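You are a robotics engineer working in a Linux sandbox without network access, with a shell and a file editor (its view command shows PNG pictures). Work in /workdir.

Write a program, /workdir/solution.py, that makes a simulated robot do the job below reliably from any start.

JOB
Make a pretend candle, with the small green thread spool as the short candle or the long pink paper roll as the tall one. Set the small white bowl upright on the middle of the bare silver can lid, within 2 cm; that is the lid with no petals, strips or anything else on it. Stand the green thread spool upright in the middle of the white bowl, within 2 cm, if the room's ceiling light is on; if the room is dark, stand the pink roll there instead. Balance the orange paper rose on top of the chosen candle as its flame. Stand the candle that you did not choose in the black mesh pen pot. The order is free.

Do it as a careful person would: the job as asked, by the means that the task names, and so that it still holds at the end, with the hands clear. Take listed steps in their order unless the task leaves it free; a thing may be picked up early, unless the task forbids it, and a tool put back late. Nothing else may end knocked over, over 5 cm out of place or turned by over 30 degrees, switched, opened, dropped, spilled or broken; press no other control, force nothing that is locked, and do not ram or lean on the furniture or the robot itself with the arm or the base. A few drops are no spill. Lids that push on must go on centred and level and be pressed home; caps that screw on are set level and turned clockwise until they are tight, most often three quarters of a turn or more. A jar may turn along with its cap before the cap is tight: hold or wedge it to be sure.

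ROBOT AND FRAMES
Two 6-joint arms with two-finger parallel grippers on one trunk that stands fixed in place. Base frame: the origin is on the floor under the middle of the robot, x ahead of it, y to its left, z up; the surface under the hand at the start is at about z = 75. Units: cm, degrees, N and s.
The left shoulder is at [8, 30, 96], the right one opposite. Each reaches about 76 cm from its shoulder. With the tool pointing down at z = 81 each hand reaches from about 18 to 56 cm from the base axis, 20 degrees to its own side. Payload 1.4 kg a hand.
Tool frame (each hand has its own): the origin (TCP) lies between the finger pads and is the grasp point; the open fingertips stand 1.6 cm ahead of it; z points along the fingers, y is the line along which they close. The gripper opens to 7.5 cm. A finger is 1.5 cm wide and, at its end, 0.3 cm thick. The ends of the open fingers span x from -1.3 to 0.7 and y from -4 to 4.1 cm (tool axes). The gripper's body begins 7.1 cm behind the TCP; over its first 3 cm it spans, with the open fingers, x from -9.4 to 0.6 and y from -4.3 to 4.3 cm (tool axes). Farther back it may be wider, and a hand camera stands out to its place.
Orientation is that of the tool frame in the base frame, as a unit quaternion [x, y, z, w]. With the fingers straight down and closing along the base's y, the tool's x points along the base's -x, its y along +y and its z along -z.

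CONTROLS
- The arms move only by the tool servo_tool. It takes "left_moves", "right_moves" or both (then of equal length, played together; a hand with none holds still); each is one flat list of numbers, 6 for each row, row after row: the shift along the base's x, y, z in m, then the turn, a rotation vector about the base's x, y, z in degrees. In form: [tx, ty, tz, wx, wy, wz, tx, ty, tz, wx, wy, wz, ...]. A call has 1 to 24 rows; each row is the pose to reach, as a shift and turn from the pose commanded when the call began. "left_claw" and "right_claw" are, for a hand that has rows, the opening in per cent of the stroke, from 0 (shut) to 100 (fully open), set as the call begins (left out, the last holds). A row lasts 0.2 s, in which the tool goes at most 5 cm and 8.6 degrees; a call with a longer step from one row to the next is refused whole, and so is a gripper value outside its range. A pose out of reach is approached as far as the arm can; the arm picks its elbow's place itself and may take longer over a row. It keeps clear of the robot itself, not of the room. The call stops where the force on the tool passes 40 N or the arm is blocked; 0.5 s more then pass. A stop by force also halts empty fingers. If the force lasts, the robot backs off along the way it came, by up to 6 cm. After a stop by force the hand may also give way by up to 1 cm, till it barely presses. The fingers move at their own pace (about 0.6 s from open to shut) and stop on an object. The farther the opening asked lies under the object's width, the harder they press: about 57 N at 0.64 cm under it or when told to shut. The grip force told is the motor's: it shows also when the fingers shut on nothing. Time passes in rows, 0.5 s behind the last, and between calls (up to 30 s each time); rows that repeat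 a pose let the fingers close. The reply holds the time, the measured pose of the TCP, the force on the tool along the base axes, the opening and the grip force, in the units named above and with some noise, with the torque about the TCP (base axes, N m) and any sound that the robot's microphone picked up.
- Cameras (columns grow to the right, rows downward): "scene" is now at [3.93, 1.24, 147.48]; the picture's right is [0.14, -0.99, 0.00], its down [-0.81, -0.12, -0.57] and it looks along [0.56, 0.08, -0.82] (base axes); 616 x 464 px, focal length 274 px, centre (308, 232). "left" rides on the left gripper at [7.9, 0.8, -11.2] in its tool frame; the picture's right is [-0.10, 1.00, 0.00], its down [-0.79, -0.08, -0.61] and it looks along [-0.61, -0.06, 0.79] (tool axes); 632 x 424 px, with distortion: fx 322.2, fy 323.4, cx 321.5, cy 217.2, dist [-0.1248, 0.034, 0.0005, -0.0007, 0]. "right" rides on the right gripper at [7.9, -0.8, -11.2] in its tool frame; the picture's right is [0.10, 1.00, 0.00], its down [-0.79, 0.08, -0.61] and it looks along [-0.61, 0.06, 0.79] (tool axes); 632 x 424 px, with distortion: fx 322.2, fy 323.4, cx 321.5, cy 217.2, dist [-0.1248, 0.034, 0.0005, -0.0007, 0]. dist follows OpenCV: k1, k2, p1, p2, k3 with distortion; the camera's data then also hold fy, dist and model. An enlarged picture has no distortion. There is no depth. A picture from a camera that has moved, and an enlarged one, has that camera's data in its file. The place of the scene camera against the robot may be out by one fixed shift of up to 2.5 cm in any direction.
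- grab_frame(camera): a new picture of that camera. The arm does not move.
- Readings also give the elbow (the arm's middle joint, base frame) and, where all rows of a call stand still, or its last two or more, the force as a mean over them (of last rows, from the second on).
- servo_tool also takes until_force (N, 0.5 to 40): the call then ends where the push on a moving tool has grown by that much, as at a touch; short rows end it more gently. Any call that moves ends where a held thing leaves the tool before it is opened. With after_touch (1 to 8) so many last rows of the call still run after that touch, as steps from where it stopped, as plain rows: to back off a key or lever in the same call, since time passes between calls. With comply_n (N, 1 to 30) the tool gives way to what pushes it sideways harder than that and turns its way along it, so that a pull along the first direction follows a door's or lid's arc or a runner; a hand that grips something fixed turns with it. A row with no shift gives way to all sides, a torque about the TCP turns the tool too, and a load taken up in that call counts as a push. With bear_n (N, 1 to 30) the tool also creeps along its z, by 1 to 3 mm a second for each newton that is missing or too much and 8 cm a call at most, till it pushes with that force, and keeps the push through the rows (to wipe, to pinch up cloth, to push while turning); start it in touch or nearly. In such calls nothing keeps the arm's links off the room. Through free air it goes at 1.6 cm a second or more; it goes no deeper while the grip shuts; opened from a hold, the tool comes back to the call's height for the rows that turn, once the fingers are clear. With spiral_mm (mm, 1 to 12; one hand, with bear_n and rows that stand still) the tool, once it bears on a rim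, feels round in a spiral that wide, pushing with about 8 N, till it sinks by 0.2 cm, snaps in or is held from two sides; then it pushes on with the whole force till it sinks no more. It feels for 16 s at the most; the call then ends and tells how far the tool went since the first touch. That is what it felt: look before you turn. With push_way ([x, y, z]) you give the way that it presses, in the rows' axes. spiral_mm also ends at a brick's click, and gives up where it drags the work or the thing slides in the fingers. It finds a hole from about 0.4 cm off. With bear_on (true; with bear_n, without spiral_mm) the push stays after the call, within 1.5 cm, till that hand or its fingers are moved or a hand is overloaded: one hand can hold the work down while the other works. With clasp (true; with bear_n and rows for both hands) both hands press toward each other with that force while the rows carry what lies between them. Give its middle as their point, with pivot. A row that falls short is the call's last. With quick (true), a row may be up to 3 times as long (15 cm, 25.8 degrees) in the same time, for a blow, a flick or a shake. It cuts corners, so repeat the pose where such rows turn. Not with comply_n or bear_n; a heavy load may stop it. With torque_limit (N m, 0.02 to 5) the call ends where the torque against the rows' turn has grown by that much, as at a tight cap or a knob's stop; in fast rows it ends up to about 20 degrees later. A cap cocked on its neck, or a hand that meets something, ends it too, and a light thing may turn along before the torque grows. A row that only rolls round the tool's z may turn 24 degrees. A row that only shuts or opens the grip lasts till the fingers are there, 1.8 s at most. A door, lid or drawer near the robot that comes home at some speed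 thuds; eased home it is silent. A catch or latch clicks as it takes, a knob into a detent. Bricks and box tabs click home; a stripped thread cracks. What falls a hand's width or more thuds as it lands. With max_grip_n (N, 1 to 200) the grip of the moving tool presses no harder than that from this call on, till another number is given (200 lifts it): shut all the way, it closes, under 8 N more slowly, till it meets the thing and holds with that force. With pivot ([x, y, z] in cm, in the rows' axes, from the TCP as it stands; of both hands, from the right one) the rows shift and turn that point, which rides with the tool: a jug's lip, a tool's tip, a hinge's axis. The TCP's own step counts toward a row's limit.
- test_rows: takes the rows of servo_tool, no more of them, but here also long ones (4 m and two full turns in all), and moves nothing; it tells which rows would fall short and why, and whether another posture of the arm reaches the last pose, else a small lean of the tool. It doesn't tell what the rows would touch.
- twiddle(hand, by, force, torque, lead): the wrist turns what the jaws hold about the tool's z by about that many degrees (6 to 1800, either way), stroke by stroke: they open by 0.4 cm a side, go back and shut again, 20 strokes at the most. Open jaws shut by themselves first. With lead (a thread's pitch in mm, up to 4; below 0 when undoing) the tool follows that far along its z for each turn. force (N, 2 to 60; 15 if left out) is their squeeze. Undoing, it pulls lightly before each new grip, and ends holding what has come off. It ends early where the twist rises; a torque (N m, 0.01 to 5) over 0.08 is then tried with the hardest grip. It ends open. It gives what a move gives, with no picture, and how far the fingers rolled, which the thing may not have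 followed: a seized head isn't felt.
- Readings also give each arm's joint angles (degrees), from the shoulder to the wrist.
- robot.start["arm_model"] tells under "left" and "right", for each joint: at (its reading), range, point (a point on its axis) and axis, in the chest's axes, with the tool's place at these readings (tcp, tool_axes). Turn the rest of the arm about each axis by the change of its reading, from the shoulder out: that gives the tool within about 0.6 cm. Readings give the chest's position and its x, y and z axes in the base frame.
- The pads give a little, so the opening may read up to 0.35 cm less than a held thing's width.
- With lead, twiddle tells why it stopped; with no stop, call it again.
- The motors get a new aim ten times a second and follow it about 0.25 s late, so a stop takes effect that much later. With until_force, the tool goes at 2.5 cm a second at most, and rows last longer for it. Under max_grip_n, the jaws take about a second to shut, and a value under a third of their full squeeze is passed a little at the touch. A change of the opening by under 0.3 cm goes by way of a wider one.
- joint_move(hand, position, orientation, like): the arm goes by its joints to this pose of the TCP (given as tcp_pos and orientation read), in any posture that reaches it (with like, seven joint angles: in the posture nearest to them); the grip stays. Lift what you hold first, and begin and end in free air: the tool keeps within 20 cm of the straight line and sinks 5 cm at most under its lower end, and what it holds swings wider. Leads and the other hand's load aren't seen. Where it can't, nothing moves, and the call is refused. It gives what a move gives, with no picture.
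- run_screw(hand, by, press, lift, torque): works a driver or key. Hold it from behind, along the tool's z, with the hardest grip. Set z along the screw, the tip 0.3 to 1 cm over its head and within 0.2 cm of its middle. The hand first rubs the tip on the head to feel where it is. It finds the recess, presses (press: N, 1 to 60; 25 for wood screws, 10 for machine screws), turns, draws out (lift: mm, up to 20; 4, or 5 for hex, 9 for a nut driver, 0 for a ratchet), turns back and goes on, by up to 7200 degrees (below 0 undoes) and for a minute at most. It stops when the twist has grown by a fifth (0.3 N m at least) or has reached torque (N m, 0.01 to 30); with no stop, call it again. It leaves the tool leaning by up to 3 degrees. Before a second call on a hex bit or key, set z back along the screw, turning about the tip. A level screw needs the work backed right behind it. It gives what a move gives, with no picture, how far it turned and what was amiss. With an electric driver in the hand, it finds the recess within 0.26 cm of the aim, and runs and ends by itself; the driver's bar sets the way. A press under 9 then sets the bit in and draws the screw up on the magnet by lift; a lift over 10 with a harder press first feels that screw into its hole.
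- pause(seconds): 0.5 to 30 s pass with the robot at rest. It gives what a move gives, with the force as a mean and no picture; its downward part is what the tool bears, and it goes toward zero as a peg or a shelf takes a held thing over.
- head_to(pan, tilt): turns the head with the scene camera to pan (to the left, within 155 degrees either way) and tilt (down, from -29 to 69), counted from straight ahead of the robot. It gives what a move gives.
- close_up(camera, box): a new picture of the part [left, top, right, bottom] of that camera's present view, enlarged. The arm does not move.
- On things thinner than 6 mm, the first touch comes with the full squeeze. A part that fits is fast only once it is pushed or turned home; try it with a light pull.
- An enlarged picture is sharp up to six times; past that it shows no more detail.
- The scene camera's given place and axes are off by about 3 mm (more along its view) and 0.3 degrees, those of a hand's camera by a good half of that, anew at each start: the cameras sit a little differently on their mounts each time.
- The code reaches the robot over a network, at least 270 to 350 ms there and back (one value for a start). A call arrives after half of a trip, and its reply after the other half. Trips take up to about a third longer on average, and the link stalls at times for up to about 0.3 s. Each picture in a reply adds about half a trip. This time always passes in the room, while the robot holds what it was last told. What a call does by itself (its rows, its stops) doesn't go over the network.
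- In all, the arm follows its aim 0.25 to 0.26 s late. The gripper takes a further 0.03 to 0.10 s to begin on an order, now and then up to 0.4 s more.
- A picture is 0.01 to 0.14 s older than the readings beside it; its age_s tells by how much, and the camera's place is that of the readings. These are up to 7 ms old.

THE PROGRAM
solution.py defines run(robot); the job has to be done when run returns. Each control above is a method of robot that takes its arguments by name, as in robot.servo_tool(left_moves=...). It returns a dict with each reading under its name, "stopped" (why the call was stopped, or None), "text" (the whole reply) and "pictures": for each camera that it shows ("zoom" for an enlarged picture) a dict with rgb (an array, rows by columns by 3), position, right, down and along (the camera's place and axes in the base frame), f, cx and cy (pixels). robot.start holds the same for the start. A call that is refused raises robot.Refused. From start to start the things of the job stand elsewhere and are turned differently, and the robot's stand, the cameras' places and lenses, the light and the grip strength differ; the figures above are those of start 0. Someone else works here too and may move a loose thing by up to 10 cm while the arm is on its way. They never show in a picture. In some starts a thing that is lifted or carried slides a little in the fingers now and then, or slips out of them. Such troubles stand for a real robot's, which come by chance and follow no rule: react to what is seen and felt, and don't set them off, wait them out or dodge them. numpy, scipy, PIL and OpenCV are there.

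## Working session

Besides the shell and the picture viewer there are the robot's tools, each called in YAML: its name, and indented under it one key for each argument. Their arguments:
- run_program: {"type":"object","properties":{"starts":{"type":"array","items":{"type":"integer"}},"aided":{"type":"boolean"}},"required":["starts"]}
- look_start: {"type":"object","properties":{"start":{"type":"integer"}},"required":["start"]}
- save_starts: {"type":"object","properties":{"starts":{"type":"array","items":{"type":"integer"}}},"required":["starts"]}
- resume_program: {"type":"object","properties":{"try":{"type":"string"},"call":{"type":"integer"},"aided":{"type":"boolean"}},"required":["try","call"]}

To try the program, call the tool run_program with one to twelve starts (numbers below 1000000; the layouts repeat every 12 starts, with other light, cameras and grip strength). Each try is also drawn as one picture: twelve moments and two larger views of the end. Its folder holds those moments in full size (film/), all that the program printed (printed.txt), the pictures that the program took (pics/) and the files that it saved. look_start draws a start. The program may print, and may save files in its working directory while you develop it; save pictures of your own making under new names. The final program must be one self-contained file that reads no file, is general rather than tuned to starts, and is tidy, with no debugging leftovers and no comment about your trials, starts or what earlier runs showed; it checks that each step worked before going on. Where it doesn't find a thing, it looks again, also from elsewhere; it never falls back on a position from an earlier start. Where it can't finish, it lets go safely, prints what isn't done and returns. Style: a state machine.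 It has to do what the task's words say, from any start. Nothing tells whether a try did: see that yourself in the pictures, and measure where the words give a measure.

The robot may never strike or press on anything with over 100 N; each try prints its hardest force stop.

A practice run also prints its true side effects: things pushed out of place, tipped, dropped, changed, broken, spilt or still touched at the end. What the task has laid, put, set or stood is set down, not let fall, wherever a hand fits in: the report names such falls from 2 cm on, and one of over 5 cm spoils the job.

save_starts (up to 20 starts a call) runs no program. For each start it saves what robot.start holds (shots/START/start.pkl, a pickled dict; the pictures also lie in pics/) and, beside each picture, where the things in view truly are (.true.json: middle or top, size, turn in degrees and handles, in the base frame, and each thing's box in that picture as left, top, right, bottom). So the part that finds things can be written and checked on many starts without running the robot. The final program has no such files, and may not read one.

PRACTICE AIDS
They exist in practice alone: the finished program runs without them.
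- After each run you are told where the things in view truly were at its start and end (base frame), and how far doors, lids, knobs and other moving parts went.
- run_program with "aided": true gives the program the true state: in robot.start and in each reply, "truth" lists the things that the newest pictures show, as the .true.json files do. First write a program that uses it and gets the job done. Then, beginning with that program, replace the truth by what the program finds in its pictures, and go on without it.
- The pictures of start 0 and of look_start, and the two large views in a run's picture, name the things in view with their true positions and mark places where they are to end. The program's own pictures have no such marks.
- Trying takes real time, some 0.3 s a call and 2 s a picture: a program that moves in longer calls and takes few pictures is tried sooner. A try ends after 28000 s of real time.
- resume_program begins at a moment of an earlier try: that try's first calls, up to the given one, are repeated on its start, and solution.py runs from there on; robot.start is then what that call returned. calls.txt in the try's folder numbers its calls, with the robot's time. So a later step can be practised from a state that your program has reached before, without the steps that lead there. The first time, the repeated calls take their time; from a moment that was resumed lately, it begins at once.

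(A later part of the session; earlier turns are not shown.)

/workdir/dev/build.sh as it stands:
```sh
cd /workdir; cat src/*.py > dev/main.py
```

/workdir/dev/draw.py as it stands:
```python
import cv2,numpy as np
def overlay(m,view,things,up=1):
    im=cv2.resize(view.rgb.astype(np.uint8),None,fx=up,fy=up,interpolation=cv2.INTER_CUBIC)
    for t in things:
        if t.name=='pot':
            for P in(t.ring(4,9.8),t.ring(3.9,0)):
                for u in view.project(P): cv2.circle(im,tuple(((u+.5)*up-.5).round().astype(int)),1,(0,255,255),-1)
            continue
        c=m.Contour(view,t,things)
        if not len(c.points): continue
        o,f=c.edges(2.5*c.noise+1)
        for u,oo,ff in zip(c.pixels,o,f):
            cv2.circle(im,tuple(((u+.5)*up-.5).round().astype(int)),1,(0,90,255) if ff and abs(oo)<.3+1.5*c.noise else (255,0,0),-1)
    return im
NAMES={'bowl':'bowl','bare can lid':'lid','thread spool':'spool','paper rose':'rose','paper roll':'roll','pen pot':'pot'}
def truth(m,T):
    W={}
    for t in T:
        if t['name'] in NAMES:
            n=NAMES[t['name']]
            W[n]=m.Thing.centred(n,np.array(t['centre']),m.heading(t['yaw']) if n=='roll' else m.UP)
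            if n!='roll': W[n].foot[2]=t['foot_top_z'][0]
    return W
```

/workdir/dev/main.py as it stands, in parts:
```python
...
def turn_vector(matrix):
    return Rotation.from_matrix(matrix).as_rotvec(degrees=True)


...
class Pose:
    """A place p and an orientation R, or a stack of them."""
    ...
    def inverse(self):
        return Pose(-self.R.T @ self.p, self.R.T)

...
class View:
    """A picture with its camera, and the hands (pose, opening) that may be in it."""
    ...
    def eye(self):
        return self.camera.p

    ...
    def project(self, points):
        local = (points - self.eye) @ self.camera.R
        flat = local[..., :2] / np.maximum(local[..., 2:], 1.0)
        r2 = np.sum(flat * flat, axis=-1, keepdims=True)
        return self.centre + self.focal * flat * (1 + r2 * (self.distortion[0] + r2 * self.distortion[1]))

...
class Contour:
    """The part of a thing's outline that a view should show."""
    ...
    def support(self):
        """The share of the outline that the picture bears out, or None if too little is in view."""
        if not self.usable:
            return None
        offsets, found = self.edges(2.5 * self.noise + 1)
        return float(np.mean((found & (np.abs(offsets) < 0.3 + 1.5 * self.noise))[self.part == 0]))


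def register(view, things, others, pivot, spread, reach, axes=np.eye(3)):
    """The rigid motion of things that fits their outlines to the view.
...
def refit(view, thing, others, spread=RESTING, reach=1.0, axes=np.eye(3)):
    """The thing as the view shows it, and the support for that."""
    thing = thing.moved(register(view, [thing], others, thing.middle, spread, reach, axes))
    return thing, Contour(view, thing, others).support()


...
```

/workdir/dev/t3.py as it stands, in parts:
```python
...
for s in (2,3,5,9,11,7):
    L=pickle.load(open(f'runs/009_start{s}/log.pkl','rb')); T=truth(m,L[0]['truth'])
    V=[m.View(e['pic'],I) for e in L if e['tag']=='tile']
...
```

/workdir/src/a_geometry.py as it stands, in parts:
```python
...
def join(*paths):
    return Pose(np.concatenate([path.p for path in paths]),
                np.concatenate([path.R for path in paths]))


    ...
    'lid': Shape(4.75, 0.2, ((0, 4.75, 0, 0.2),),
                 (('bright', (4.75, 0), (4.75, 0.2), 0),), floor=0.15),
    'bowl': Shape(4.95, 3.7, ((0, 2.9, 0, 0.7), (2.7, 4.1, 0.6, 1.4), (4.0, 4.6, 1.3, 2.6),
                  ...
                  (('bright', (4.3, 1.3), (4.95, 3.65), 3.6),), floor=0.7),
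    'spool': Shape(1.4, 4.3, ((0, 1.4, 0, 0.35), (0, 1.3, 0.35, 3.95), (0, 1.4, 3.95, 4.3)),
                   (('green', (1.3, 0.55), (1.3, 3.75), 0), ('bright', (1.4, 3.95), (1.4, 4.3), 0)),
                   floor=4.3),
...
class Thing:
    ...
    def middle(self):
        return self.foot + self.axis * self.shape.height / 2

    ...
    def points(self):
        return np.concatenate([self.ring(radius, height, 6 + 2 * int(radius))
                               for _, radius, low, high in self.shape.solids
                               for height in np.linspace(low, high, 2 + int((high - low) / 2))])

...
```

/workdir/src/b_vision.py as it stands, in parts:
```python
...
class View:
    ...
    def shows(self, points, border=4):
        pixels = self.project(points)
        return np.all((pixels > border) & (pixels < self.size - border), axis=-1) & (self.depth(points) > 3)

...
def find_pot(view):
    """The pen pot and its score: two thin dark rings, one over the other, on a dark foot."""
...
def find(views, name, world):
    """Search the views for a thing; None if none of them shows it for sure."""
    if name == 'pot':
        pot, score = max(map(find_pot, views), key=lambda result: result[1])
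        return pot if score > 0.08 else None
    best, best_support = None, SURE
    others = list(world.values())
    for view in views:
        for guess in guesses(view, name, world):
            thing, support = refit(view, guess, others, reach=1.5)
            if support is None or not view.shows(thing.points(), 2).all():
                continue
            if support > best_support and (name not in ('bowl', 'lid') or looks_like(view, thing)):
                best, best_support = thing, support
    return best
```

View /workdir/start0/pics/000_scene.png

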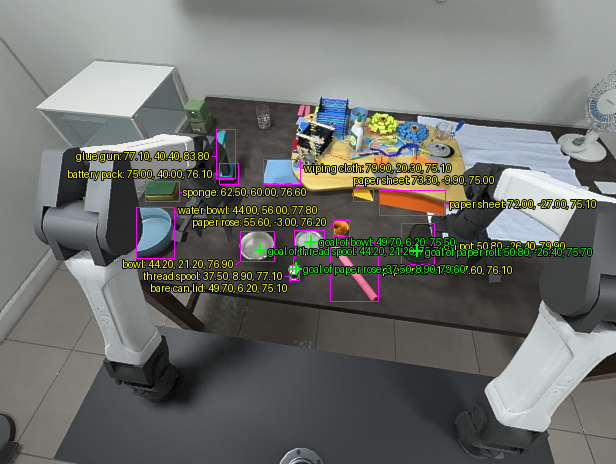

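```bash
cd /workdir; cat > dev/t4.py <<'E'
import sys,pickle,time; sys.path.insert(0,'/workdir/dev')
import main as m, numpy as np
from draw import *
np.set_printoptions(suppress=True,linewidth=200)
I=m.Pose(np.zeros(3),np.eye(3))
L=pickle.load(open('runs/008_start0/log.pkl','rb'))
print([(e['cam'],e['tag']) for e in L])
ims=[cv2.resize(e['pic']['rgb'],(474,318)) for e in L if e['cam']!='scene']
while len(ims)%4: ims.append(ims[0]*0)
cv2.imwrite('pics/a.png',np.vstack([np.hstack(ims[i:i+4]) for i in range(0,len(ims),4)])[...,::-1])
E
sh dev/build.sh; python3 dev/t4.py
```

```text
[('left', 'spool_hi'), ('left', 'spool_pre'), ('left', 'spool_at'), ('left', 'spool_shut'), ('left', 'spool_up'), ('scene', 'spool'), ('left', 'rose_hi'), ('left', 'rose_pre'), ('left', 'rose_at'), ('left', 'rose_shut'), ('left', 'rose_up'), ('scene', 'rose'), ('left', 'bowl_hi'), ('left', 'bowl_pre'), ('left', 'bowl_at'), ('left', 'bowl_shut'), ('left', 'bowl_up'), ('scene', 'bowl'), ('right', 'roll_hi'), ('right', 'roll_pre'), ('right', 'roll_at'), ('right', 'roll_shut'), ('right', 'roll_up'), ('scene', 'roll')]
```

View /workdir/pics/a.png

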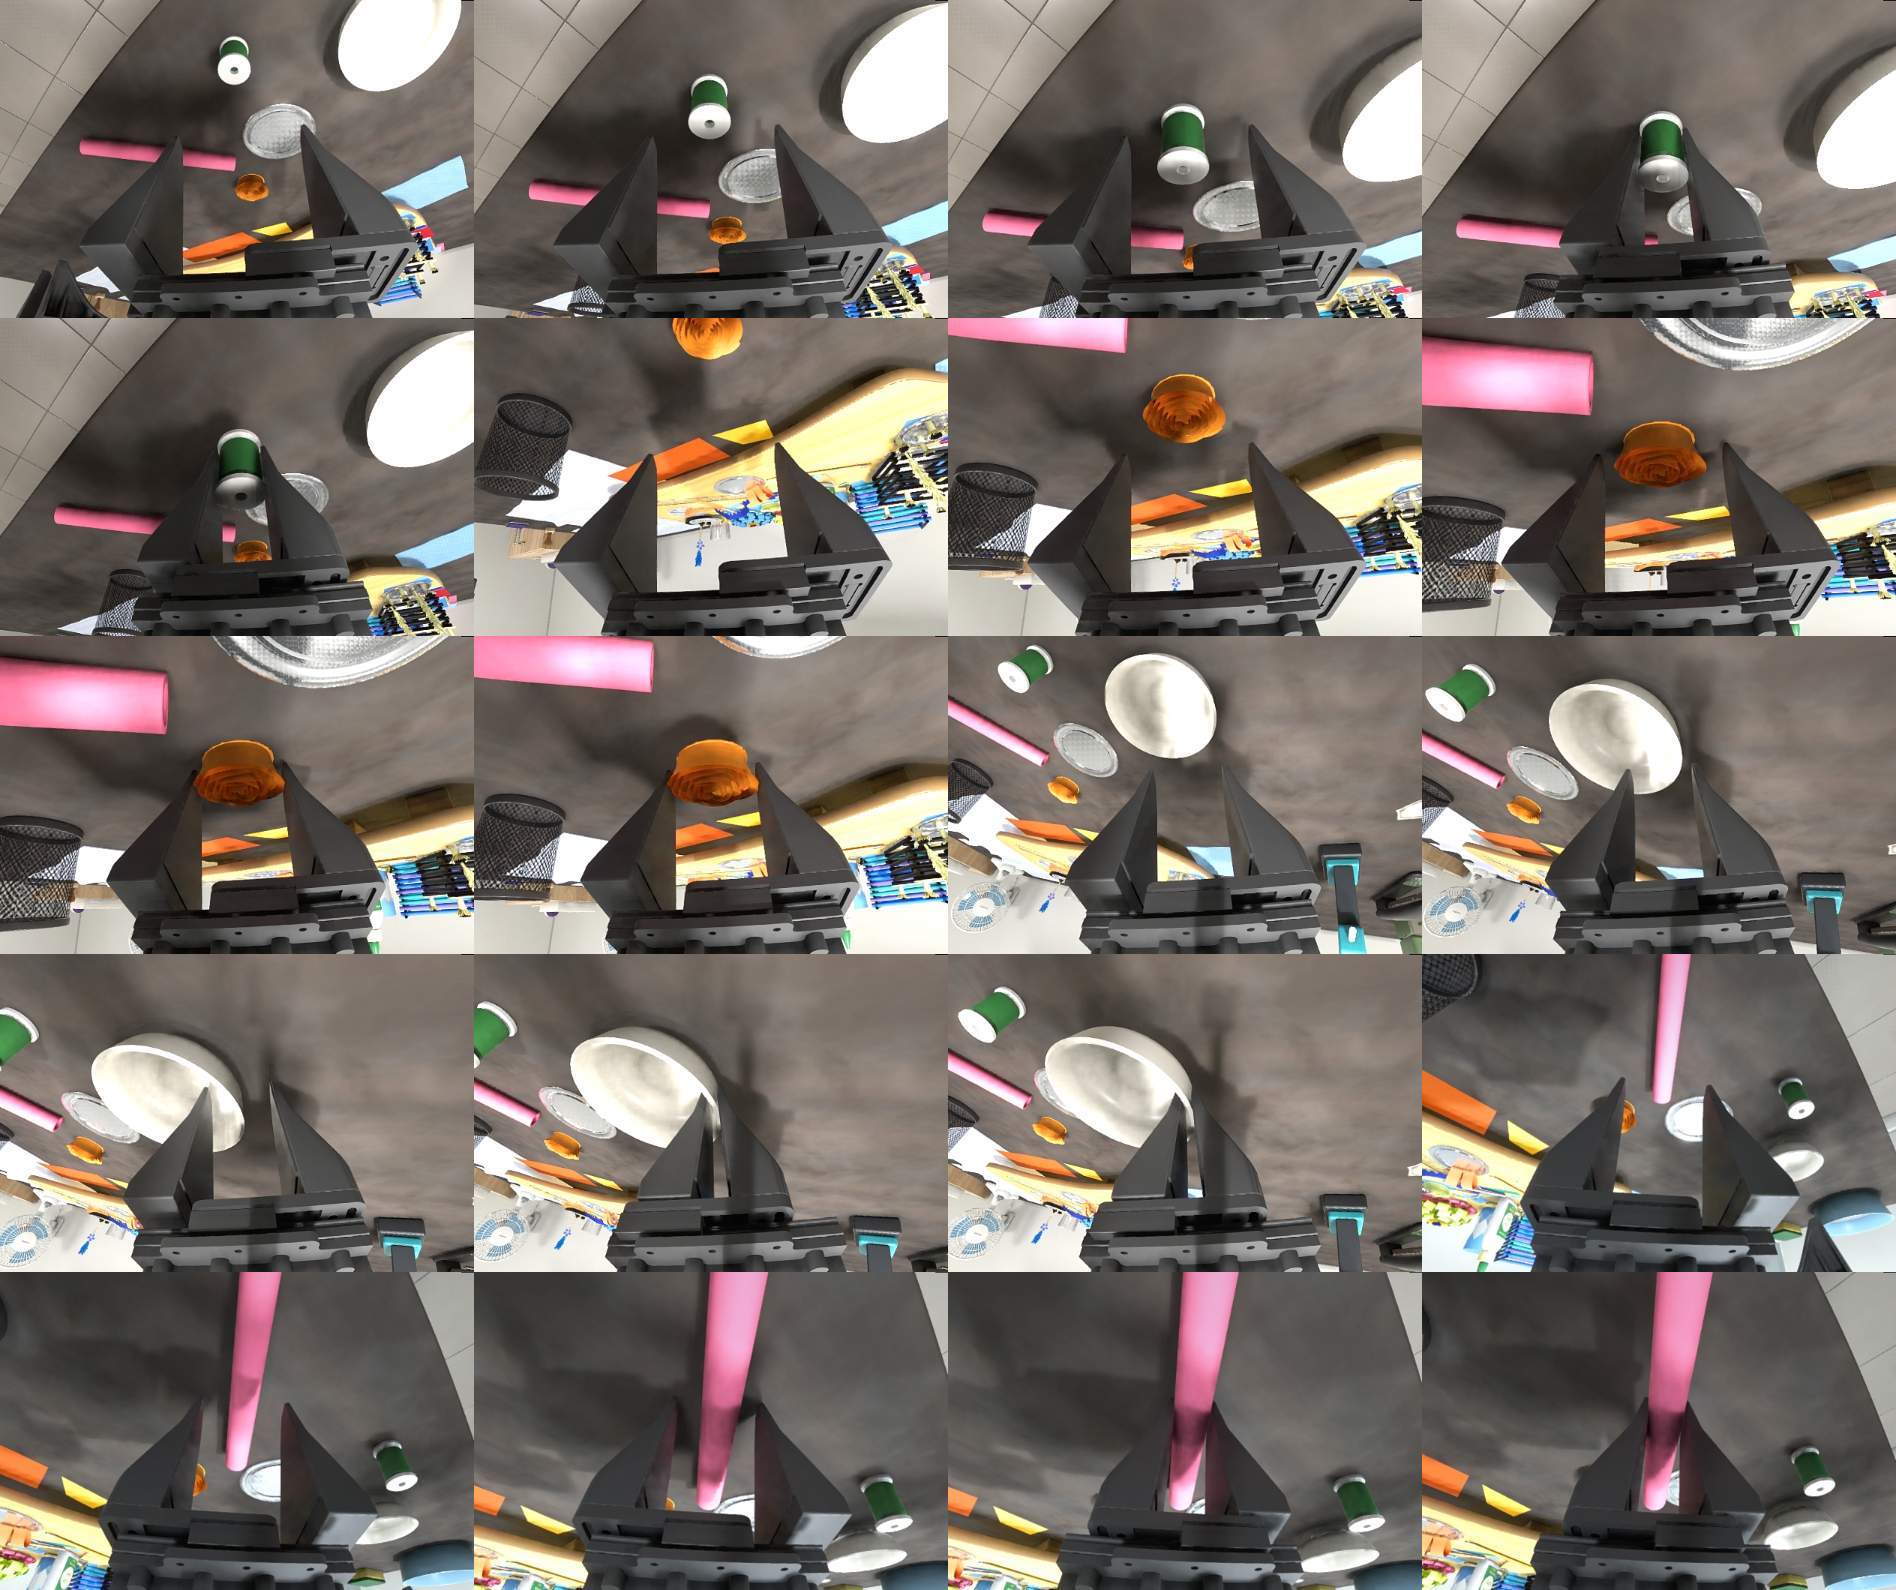

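```bash
cd /workdir; cat > dev/t4.py <<'E'
import sys,pickle,time; sys.path.insert(0,'/workdir/dev')
import main as m, numpy as np
from draw import *
from scipy.spatial.transform import Rotation as Rot
np.set_printoptions(suppress=True,linewidth=200)
I=m.Pose(np.zeros(3),np.eye(3))
L=pickle.load(open('runs/008_start0/log.pkl','rb'))
T=truth(m,pickle.load(open('runs/009_start0/log.pkl','rb'))[0]['truth'])
ims=[]
for e in L:
    if e['cam']=='scene' or e['tag'].split('_')[1] not in('hi','pre','at'): continue
    h=e['cam']; st=e['state']; P=m.Pose(np.array(st[h+'_tcp_pos']),Rot.from_quat(st[h+'_orientation']).as_matrix())
    T.update(truth(m,e['truth']))
    things=[t for t in T.values() if t.name!='pot']
    err=I
    t0=time.time()
    for k,reach in enumerate((3,1)):
        v=m.View(e['pic'],err,[(err@P,st[h+'_gripper_width'])])
        mo=m.register(v,things,list(T.values()),(err@P).p,(1,1,1,4,4,4),reach)
        err=mo.inverse()@err
    v=m.View(e['pic'],err,[(err@P,st[h+'_gripper_width'])])
    print(e['tag'],((err@P).p-P.p).round(2),m.turn_vector(err.R).round(1),{t.name:(lambda s:s and round(s,2))(m.Contour(v,t,things).support()) for t in things},round(time.time()-t0,2))
    ims.append(overlay(m,v,list(T.values())))
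cv2.imwrite('pics/a.png',np.vstack([np.hstack(ims[i:i+3]) for i in range(0,len(ims),3)])[...,::-1])
E
python3 dev/t4.py
```

```text
spool_hi [-0.09  0.31 -0.06] [ 0.5 -0.5  0.6] {'bowl': 1.0, 'lid': 1.0, 'spool': 0.7, 'rose': 1.0, 'roll': 0.98} 0.44
spool_pre [-0.04  0.33 -0.08] [ 0.5 -0.5  0.7] {'bowl': 1.0, 'lid': 1.0, 'spool': 0.67, 'rose': 1.0, 'roll': 1.0} 0.39
spool_at [-0.    0.34 -0.02] [ 0.5 -0.6  0.8] {'bowl': 1.0, 'lid': 0.94, 'spool': 0.63, 'rose': 0.36, 'roll': 0.95} 0.35
rose_hi [ 0.51 -0.1  -1.37] [-0.6 -0.3 -0. ] {'bowl': None, 'lid': None, 'spool': None, 'rose': 0.85, 'roll': None} 0.27
rose_pre [-0.19  0.33 -0.29] [-0.1 -0.2  0.6] {'bowl': None, 'lid': None, 'spool': None, 'rose': 0.94, 'roll': 1.0} 0.3
rose_at [-0.06  0.26 -0.13] [ 0.6 -1.1  0.8] {'bowl': None, 'lid': 1.0, 'spool': None, 'rose': 1.0, 'roll': 1.0} 0.34
bowl_hi [ 0.01  0.15 -0.03] [-0.   0.3  0.4] {'bowl': 1.0, 'lid': 0.96, 'spool': 0.5, 'rose': 0.69, 'roll': 0.66} 0.34
bowl_pre [-0.05  0.16  0.  ] [-0.1  0.2  0.3] {'bowl': 1.0, 'lid': 1.0, 'spool': 0.5, 'rose': 0.78, 'roll': 0.7} 0.36
bowl_at [ 0.06  0.21 -0.05] [-0.  -1.   0.2] {'bowl': 0.83, 'lid': 0.94, 'spool': 1.0, 'rose': 0.69, 'roll': 0.76} 0.35
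roll_hi [-0.05 -0.34 -0.27] [-0.  -1.1 -1.1] {'bowl': 1.0, 'lid': 1.0, 'spool': 0.91, 'rose': 1.0, 'roll': 0.59} 0.37
roll_pre [ 0.15 -0.33 -0.4 ] [ 0.2 -1.1 -0.9] {'bowl': 1.0, 'lid': 0.84, 'spool': 0.88, 'rose': 1.0, 'roll': 0.81} 0.38
roll_at [ 0.3  -0.12 -0.4 ] [-0.1 -0.6 -0.4] {'bowl': 1.0, 'lid': None, 'spool': 0.91, 'rose': None, 'roll': 0.81} 0.34
```

View /workdir/pics/a.png

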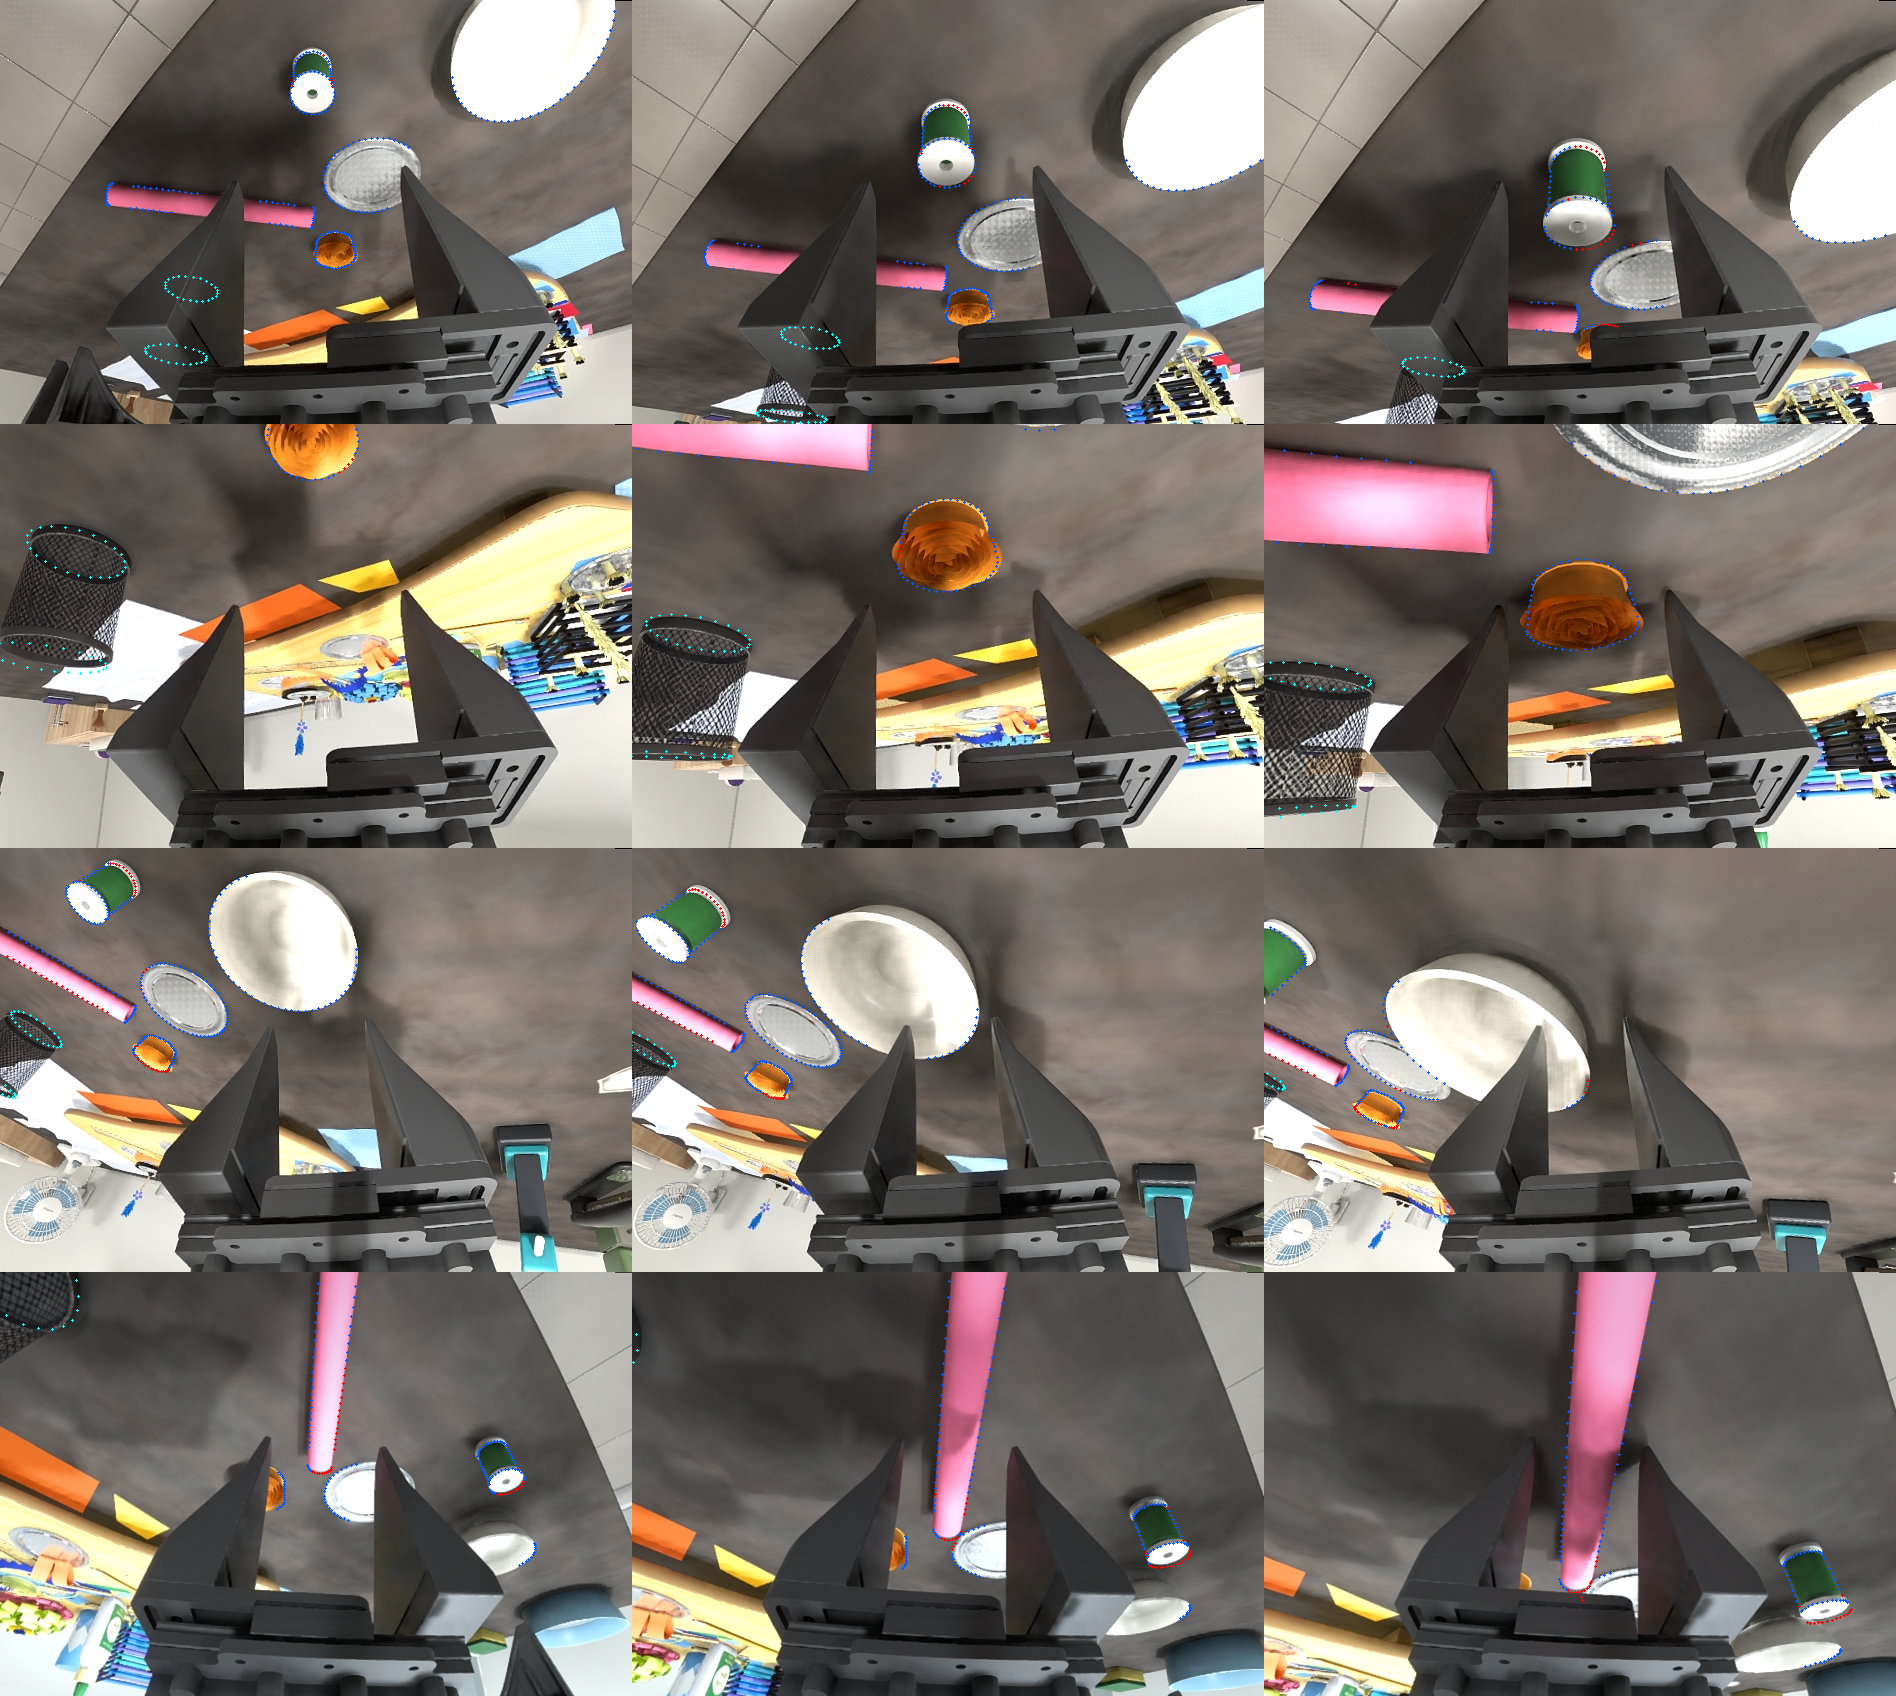

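```bash
cd /workdir; cat > dev/t5.py <<'E'
import sys,pickle,time; sys.path.insert(0,'/workdir/dev')
import main as m, numpy as np
from draw import *
from scipy.spatial.transform import Rotation as Rot
np.set_printoptions(suppress=True,linewidth=200)
I=m.Pose(np.zeros(3),np.eye(3))
L=pickle.load(open('runs/008_start0/log.pkl','rb'))
T=truth(m,pickle.load(open('runs/009_start0/log.pkl','rb'))[0]['truth'])
ims=[]
for e in L:
    if e['cam']=='scene' or e['tag'] not in('spool_pre','spool_at','bowl_pre','roll_at','rose_at','rose_pre'): continue
    h=e['cam']; st=e['state']; P=m.Pose(np.array(st[h+'_tcp_pos']),Rot.from_quat(st[h+'_orientation']).as_matrix())
    T.update(truth(m,e['truth']))
    things=[t for t in T.values() if t.name!='pot']
    err=I
    for k,reach in enumerate((3,1)):
        v=m.View(e['pic'],err,[(err@P,st[h+'_gripper_width'])])
        mo=m.register(v,things,list(T.values()),(err@P).p,(1,1,1,4,4,4),reach)
        err=mo.inverse()@err
    v=m.View(e['pic'],err,[(err@P,st[h+'_gripper_width'])])
    t=T['rose' if 'rose' in e['tag'] else 'spool']; t,su=m.refit(v,t,[]);print(su)
    u=v.project(t.middle); up=4; im=overlay(m,v,[t],up)
    ims.append(cv2.getRectSubPix(im,(540,540),tuple(map(float,u*up))))
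cv2.imwrite('pics/a.png',np.vstack([np.hstack(ims[i:i+3]) for i in range(0,len(ims),3)])[...,::-1])
E
python3 - <<'E'
s=open('/workdir/src/a_geometry.py').read()
s=s.replace("(('green', (1.3, 0.55), (1.3, 3.75), 0), ('bright', (1.4, 3.95), (1.4, 4.3), 0))","(('green', (1.22, 0.8), (1.22, 3.5), 0), ('bright', (1.38, 3.95), (1.38, 4.25), 0))")
s=s.replace("(0, 1.3, 0.35, 3.95)","(0, 1.2, 0.35, 3.95)")
open('/workdir/src/a_geometry.py','w').write(s)
E
sh dev/build.sh; python3 dev/t5.py
```

```text
0.9333333333333333
1.0
1.0
1.0
0.9705882352941176
1.0
```

View /workdir/pics/a.png

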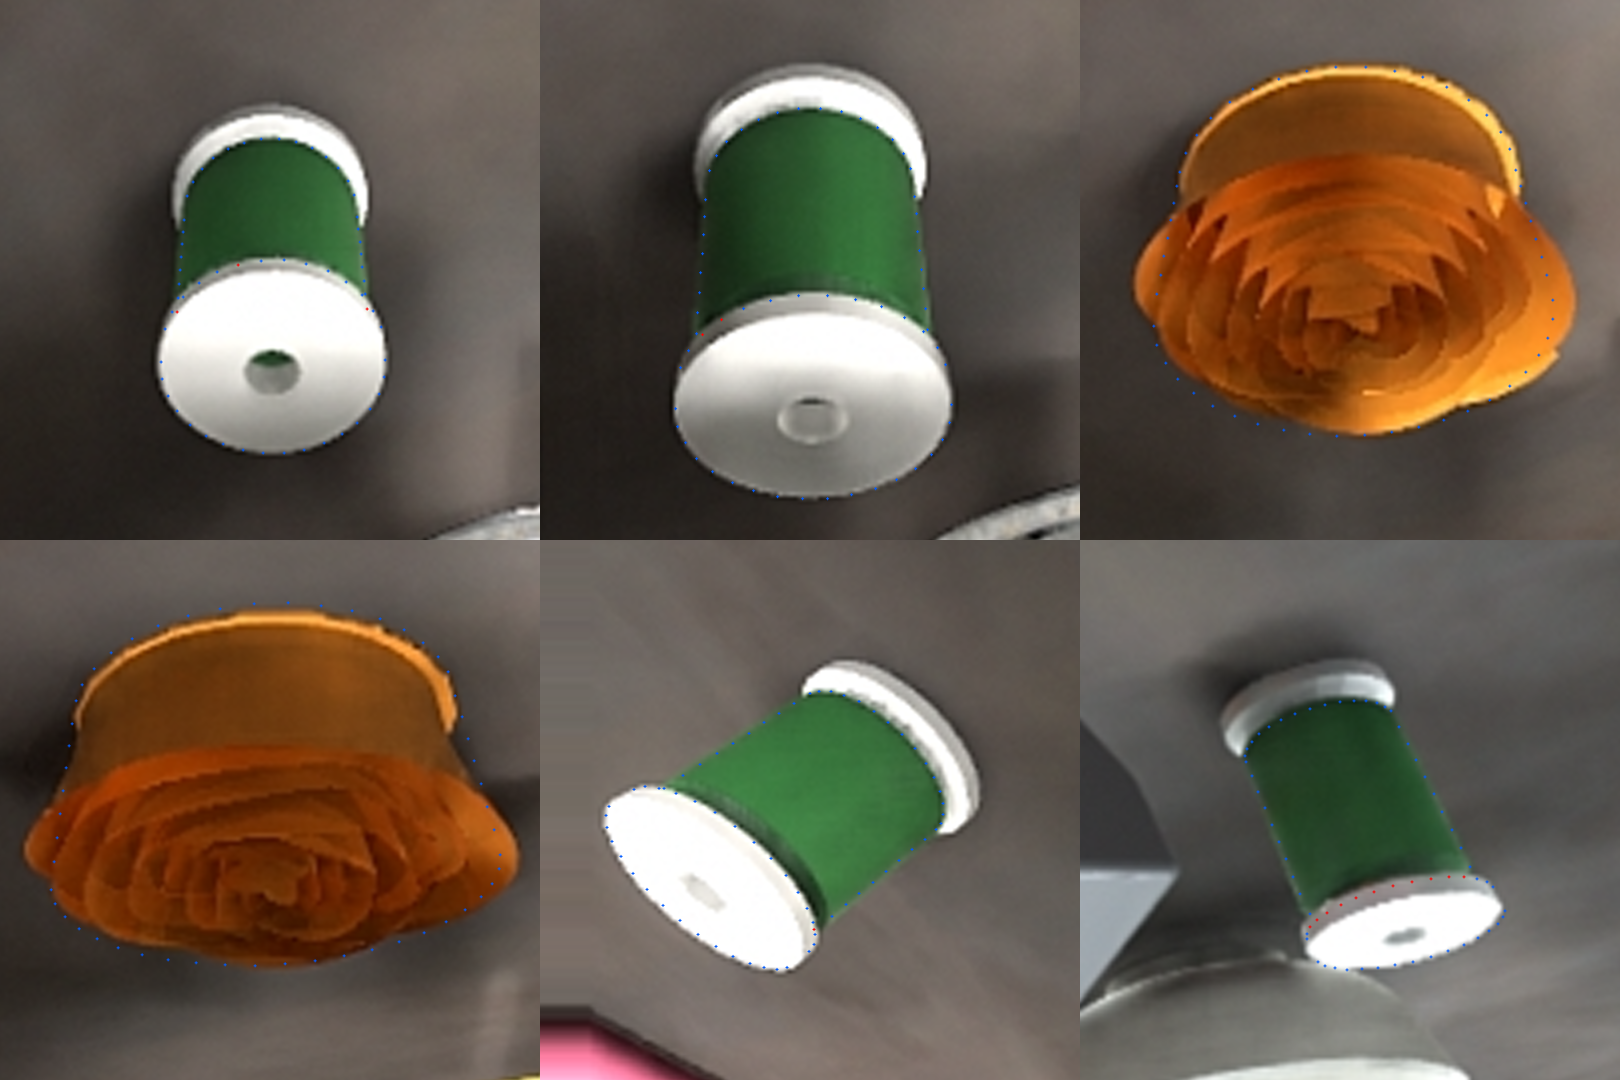

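```bash
cd /workdir; python3 - <<'E'
s=open('/workdir/src/a_geometry.py').read()
s=s.replace("(('bright', (4.75, 0), (4.75, 0.2), 0),)","(('bright', (4.68, 0), (4.68, 0.2), 0),)")
open('/workdir/src/a_geometry.py','w').write(s)
s=open('/workdir/src/b_vision.py').read()
s=s.replace("score > 0.08","score > 0.15")
open('/workdir/src/b_vision.py','w').write(s)
E
cat > dev/t2.py <<'E'
import sys,pickle,time; sys.path.insert(0,'/workdir/dev')
import main as m, numpy as np
from draw import *
np.set_printoptions(suppress=True,linewidth=200)
I=m.Pose(np.zeros(3),np.eye(3))
for s in range(12):
    L=pickle.load(open(f'runs/009_start{s}/log.pkl','rb')); T=truth(m,L[0]['truth'])
    V=[m.View(e['pic'],I) for e in L if e['tag']=='tile']; W={}; t0=time.time()
    for n in('pot','lid','bowl','spool','rose','roll'):
        t=m.find(V,n,W)
        if t: W[n]=t
    E={n:(W[n].middle-T[n].middle)[:2] for n in W}; md=np.median(list(E.values()),0)
    z={}
    # true dz from the scale of the constellation
    N=[n for n in W if n!='pot']; A=np.array([W[n].middle[:2] for n in N]); B=np.array([T[n].middle[:2] for n in N]); A-=A.mean(0);B-=B.mean(0)
    sc=(A*B).sum()/(B*B).sum(); dz=(1-1/sc)*(V[0].eye[2]-76.5)
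    for n in('lid','bowl','roll','spool'):
        if n in W:
            v=max(V,key=lambda v:v.shows(W[n].points()).mean()); z[n]=round(float(m.refit(v,W[n],[],(5,5,5,.01,.01,20))[0].middle[2]-W[n].middle[2]-dz),1)
    print(s,md.round(1),round(dz,1),' '.join(f'{n}{(E[n]-md).round(1)}' if n in E else n+' MISSING' for n in T),z,round(time.time()-t0,1),[round(m.find_pot(v)[1],2) for v in V], round(W['spool'].tilt) if 'spool' in W else '', round(m.Contour(V[1],W['spool'],[]).support(),2))
E
sh dev/build.sh; python3 dev/t2.py
```

```text
0 [0.4 1.4] 0.2 bowl[ 0. -0.] lid[-0.   0.1] spool[ 0. -0.] rose[ 0.1 -0.1] roll[-0.  0.] pot[-0.4  0.3] {'lid': -0.6, 'bowl': 0.9, 'roll': 1.0, 'spool': -0.5} 1.7 [0.3, 0.08] 0 0.8
1 [0.4 1.4] -1.0 bowl[-0.  -0.5] lid[ 0. -0.] spool[ 0.1 -0.3] rose[-0.   0.2] roll[0.2 0. ] pot[-0.2  0.6] {'lid': -0.4, 'bowl': 0.8, 'roll': 1.4, 'spool': -0.8} 1.4 [0.28, 0.11] 0 0.84
2 [-2.  -0.8] -0.9 bowl[-0.2 -0.2] lid[-0.  0.] spool[ 0.  -0.2] rose[0.1 0.1] roll[ 0.2 -0. ] pot[-0.2  0.7] {'lid': -0.3, 'bowl': 1.1, 'roll': 1.4, 'spool': -0.1} 1.6 [0.26, 0.08] 0 0.83
3 [-1.4  0.4] -0.3 bowl[-0.1 -0.2] lid[-0. -0.] spool[ 0.  -0.2] rose[0.3 0. ] roll[0.2 0. ] pot[-0.3  0.4] {'lid': -0.4, 'bowl': 0.9, 'roll': 1.1, 'spool': -0.2} 1.6 [0.25, 0.08] 0 0.83
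4 [0.7 1.8] -0.4 bowl[-0.1 -0.1] lid[-0.1  0. ] spool[ 0.2 -0. ] rose[ 0.1 -0.1] roll[0.1 0.1] pot[-0.3  0.2] {'lid': -0.4, 'bowl': 0.9, 'roll': 1.2, 'spool': -0.2} 1.8 [0.24, 0.11] 0 0.71
5 [-2.2  0.9] -1.2 bowl[ 0.1 -0.5] lid[-0.1 -0.1] spool[ 0.4 -0.3] rose[-0.1  0.1] roll[0.2 0.3] pot[-0.2  0.5] {'lid': -0.4, 'bowl': 1.2, 'roll': 1.4, 'spool': 0.1} 1.4 [0.21, 0.1] 0 0.74
6 [0.7 0.5] -0.7 bowl[-0.1 -0.2] lid[-0.1 -0. ] spool[ 0.1 -0.2] rose[0.1 0.2] roll[0.2 0. ] pot[-0.2  0.4] {'lid': -0.2, 'bowl': 1.0, 'roll': 1.2, 'spool': -0.2} 1.4 [0.25, 0.08] 0 0.83
7 [-0.7 -1.5] -0.7 bowl[-0.1 -0.1] lid[0.  0.1] spool[ 0.1 -0.1] rose[ 0.1 -0.1] roll[-0.   0.3] pot[-0.6  0.7] {'lid': -1.9, 'bowl': 0.8, 'roll': 1.1, 'spool': -0.3} 1.4 [0.34, 0.08] 0 0.83
8 [-2.1  0.1] -0.1 bowl[-0.1 -0.1] lid[ 0. -0.] spool[ 0. -0.] rose[-0.  0.] roll[0. 0.] pot[-0.4  0.1] {'lid': -1.8, 'bowl': 0.7, 'roll': 1.0, 'spool': -0.3} 1.4 [0.26, 0.08] 0 0.87
9 [-1.   0.8] -0.5 bowl[-0.1 -0.1] lid[0.  0.1] spool[ 0.1 -0.1] rose[ 0.  -0.1] roll[-0.   0.3] pot[-0.4  0.8] {'lid': -0.3, 'bowl': 0.9, 'roll': 1.0, 'spool': -0.3} 1.5 [0.3, 0.11] 0 0.71
10 [-0.4 -0.1] -0.5 bowl[ 0.  -0.2] lid[-0. -0.] spool[ 0.1 -0.1] rose[-0.1  0. ] roll[0.1 0. ] pot[-0.3  0.5] {'lid': -0.4, 'bowl': 0.9, 'roll': 0.7, 'spool': -0.3} 1.7 [0.26, 0.12] 0 0.71
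11 [ 1.  -0.8] -0.0 bowl[ 0.1 -0.1] lid[0. 0.] spool[ 0.1 -0. ] rose[-0.1 -0.1] roll[-0.   0.1] pot[-0.5  0.2] {'lid': 0.1, 'bowl': 0.9, 'roll': 1.1, 'spool': -0.9} 1.4 [0.23, 0.11] 0 0.87
```

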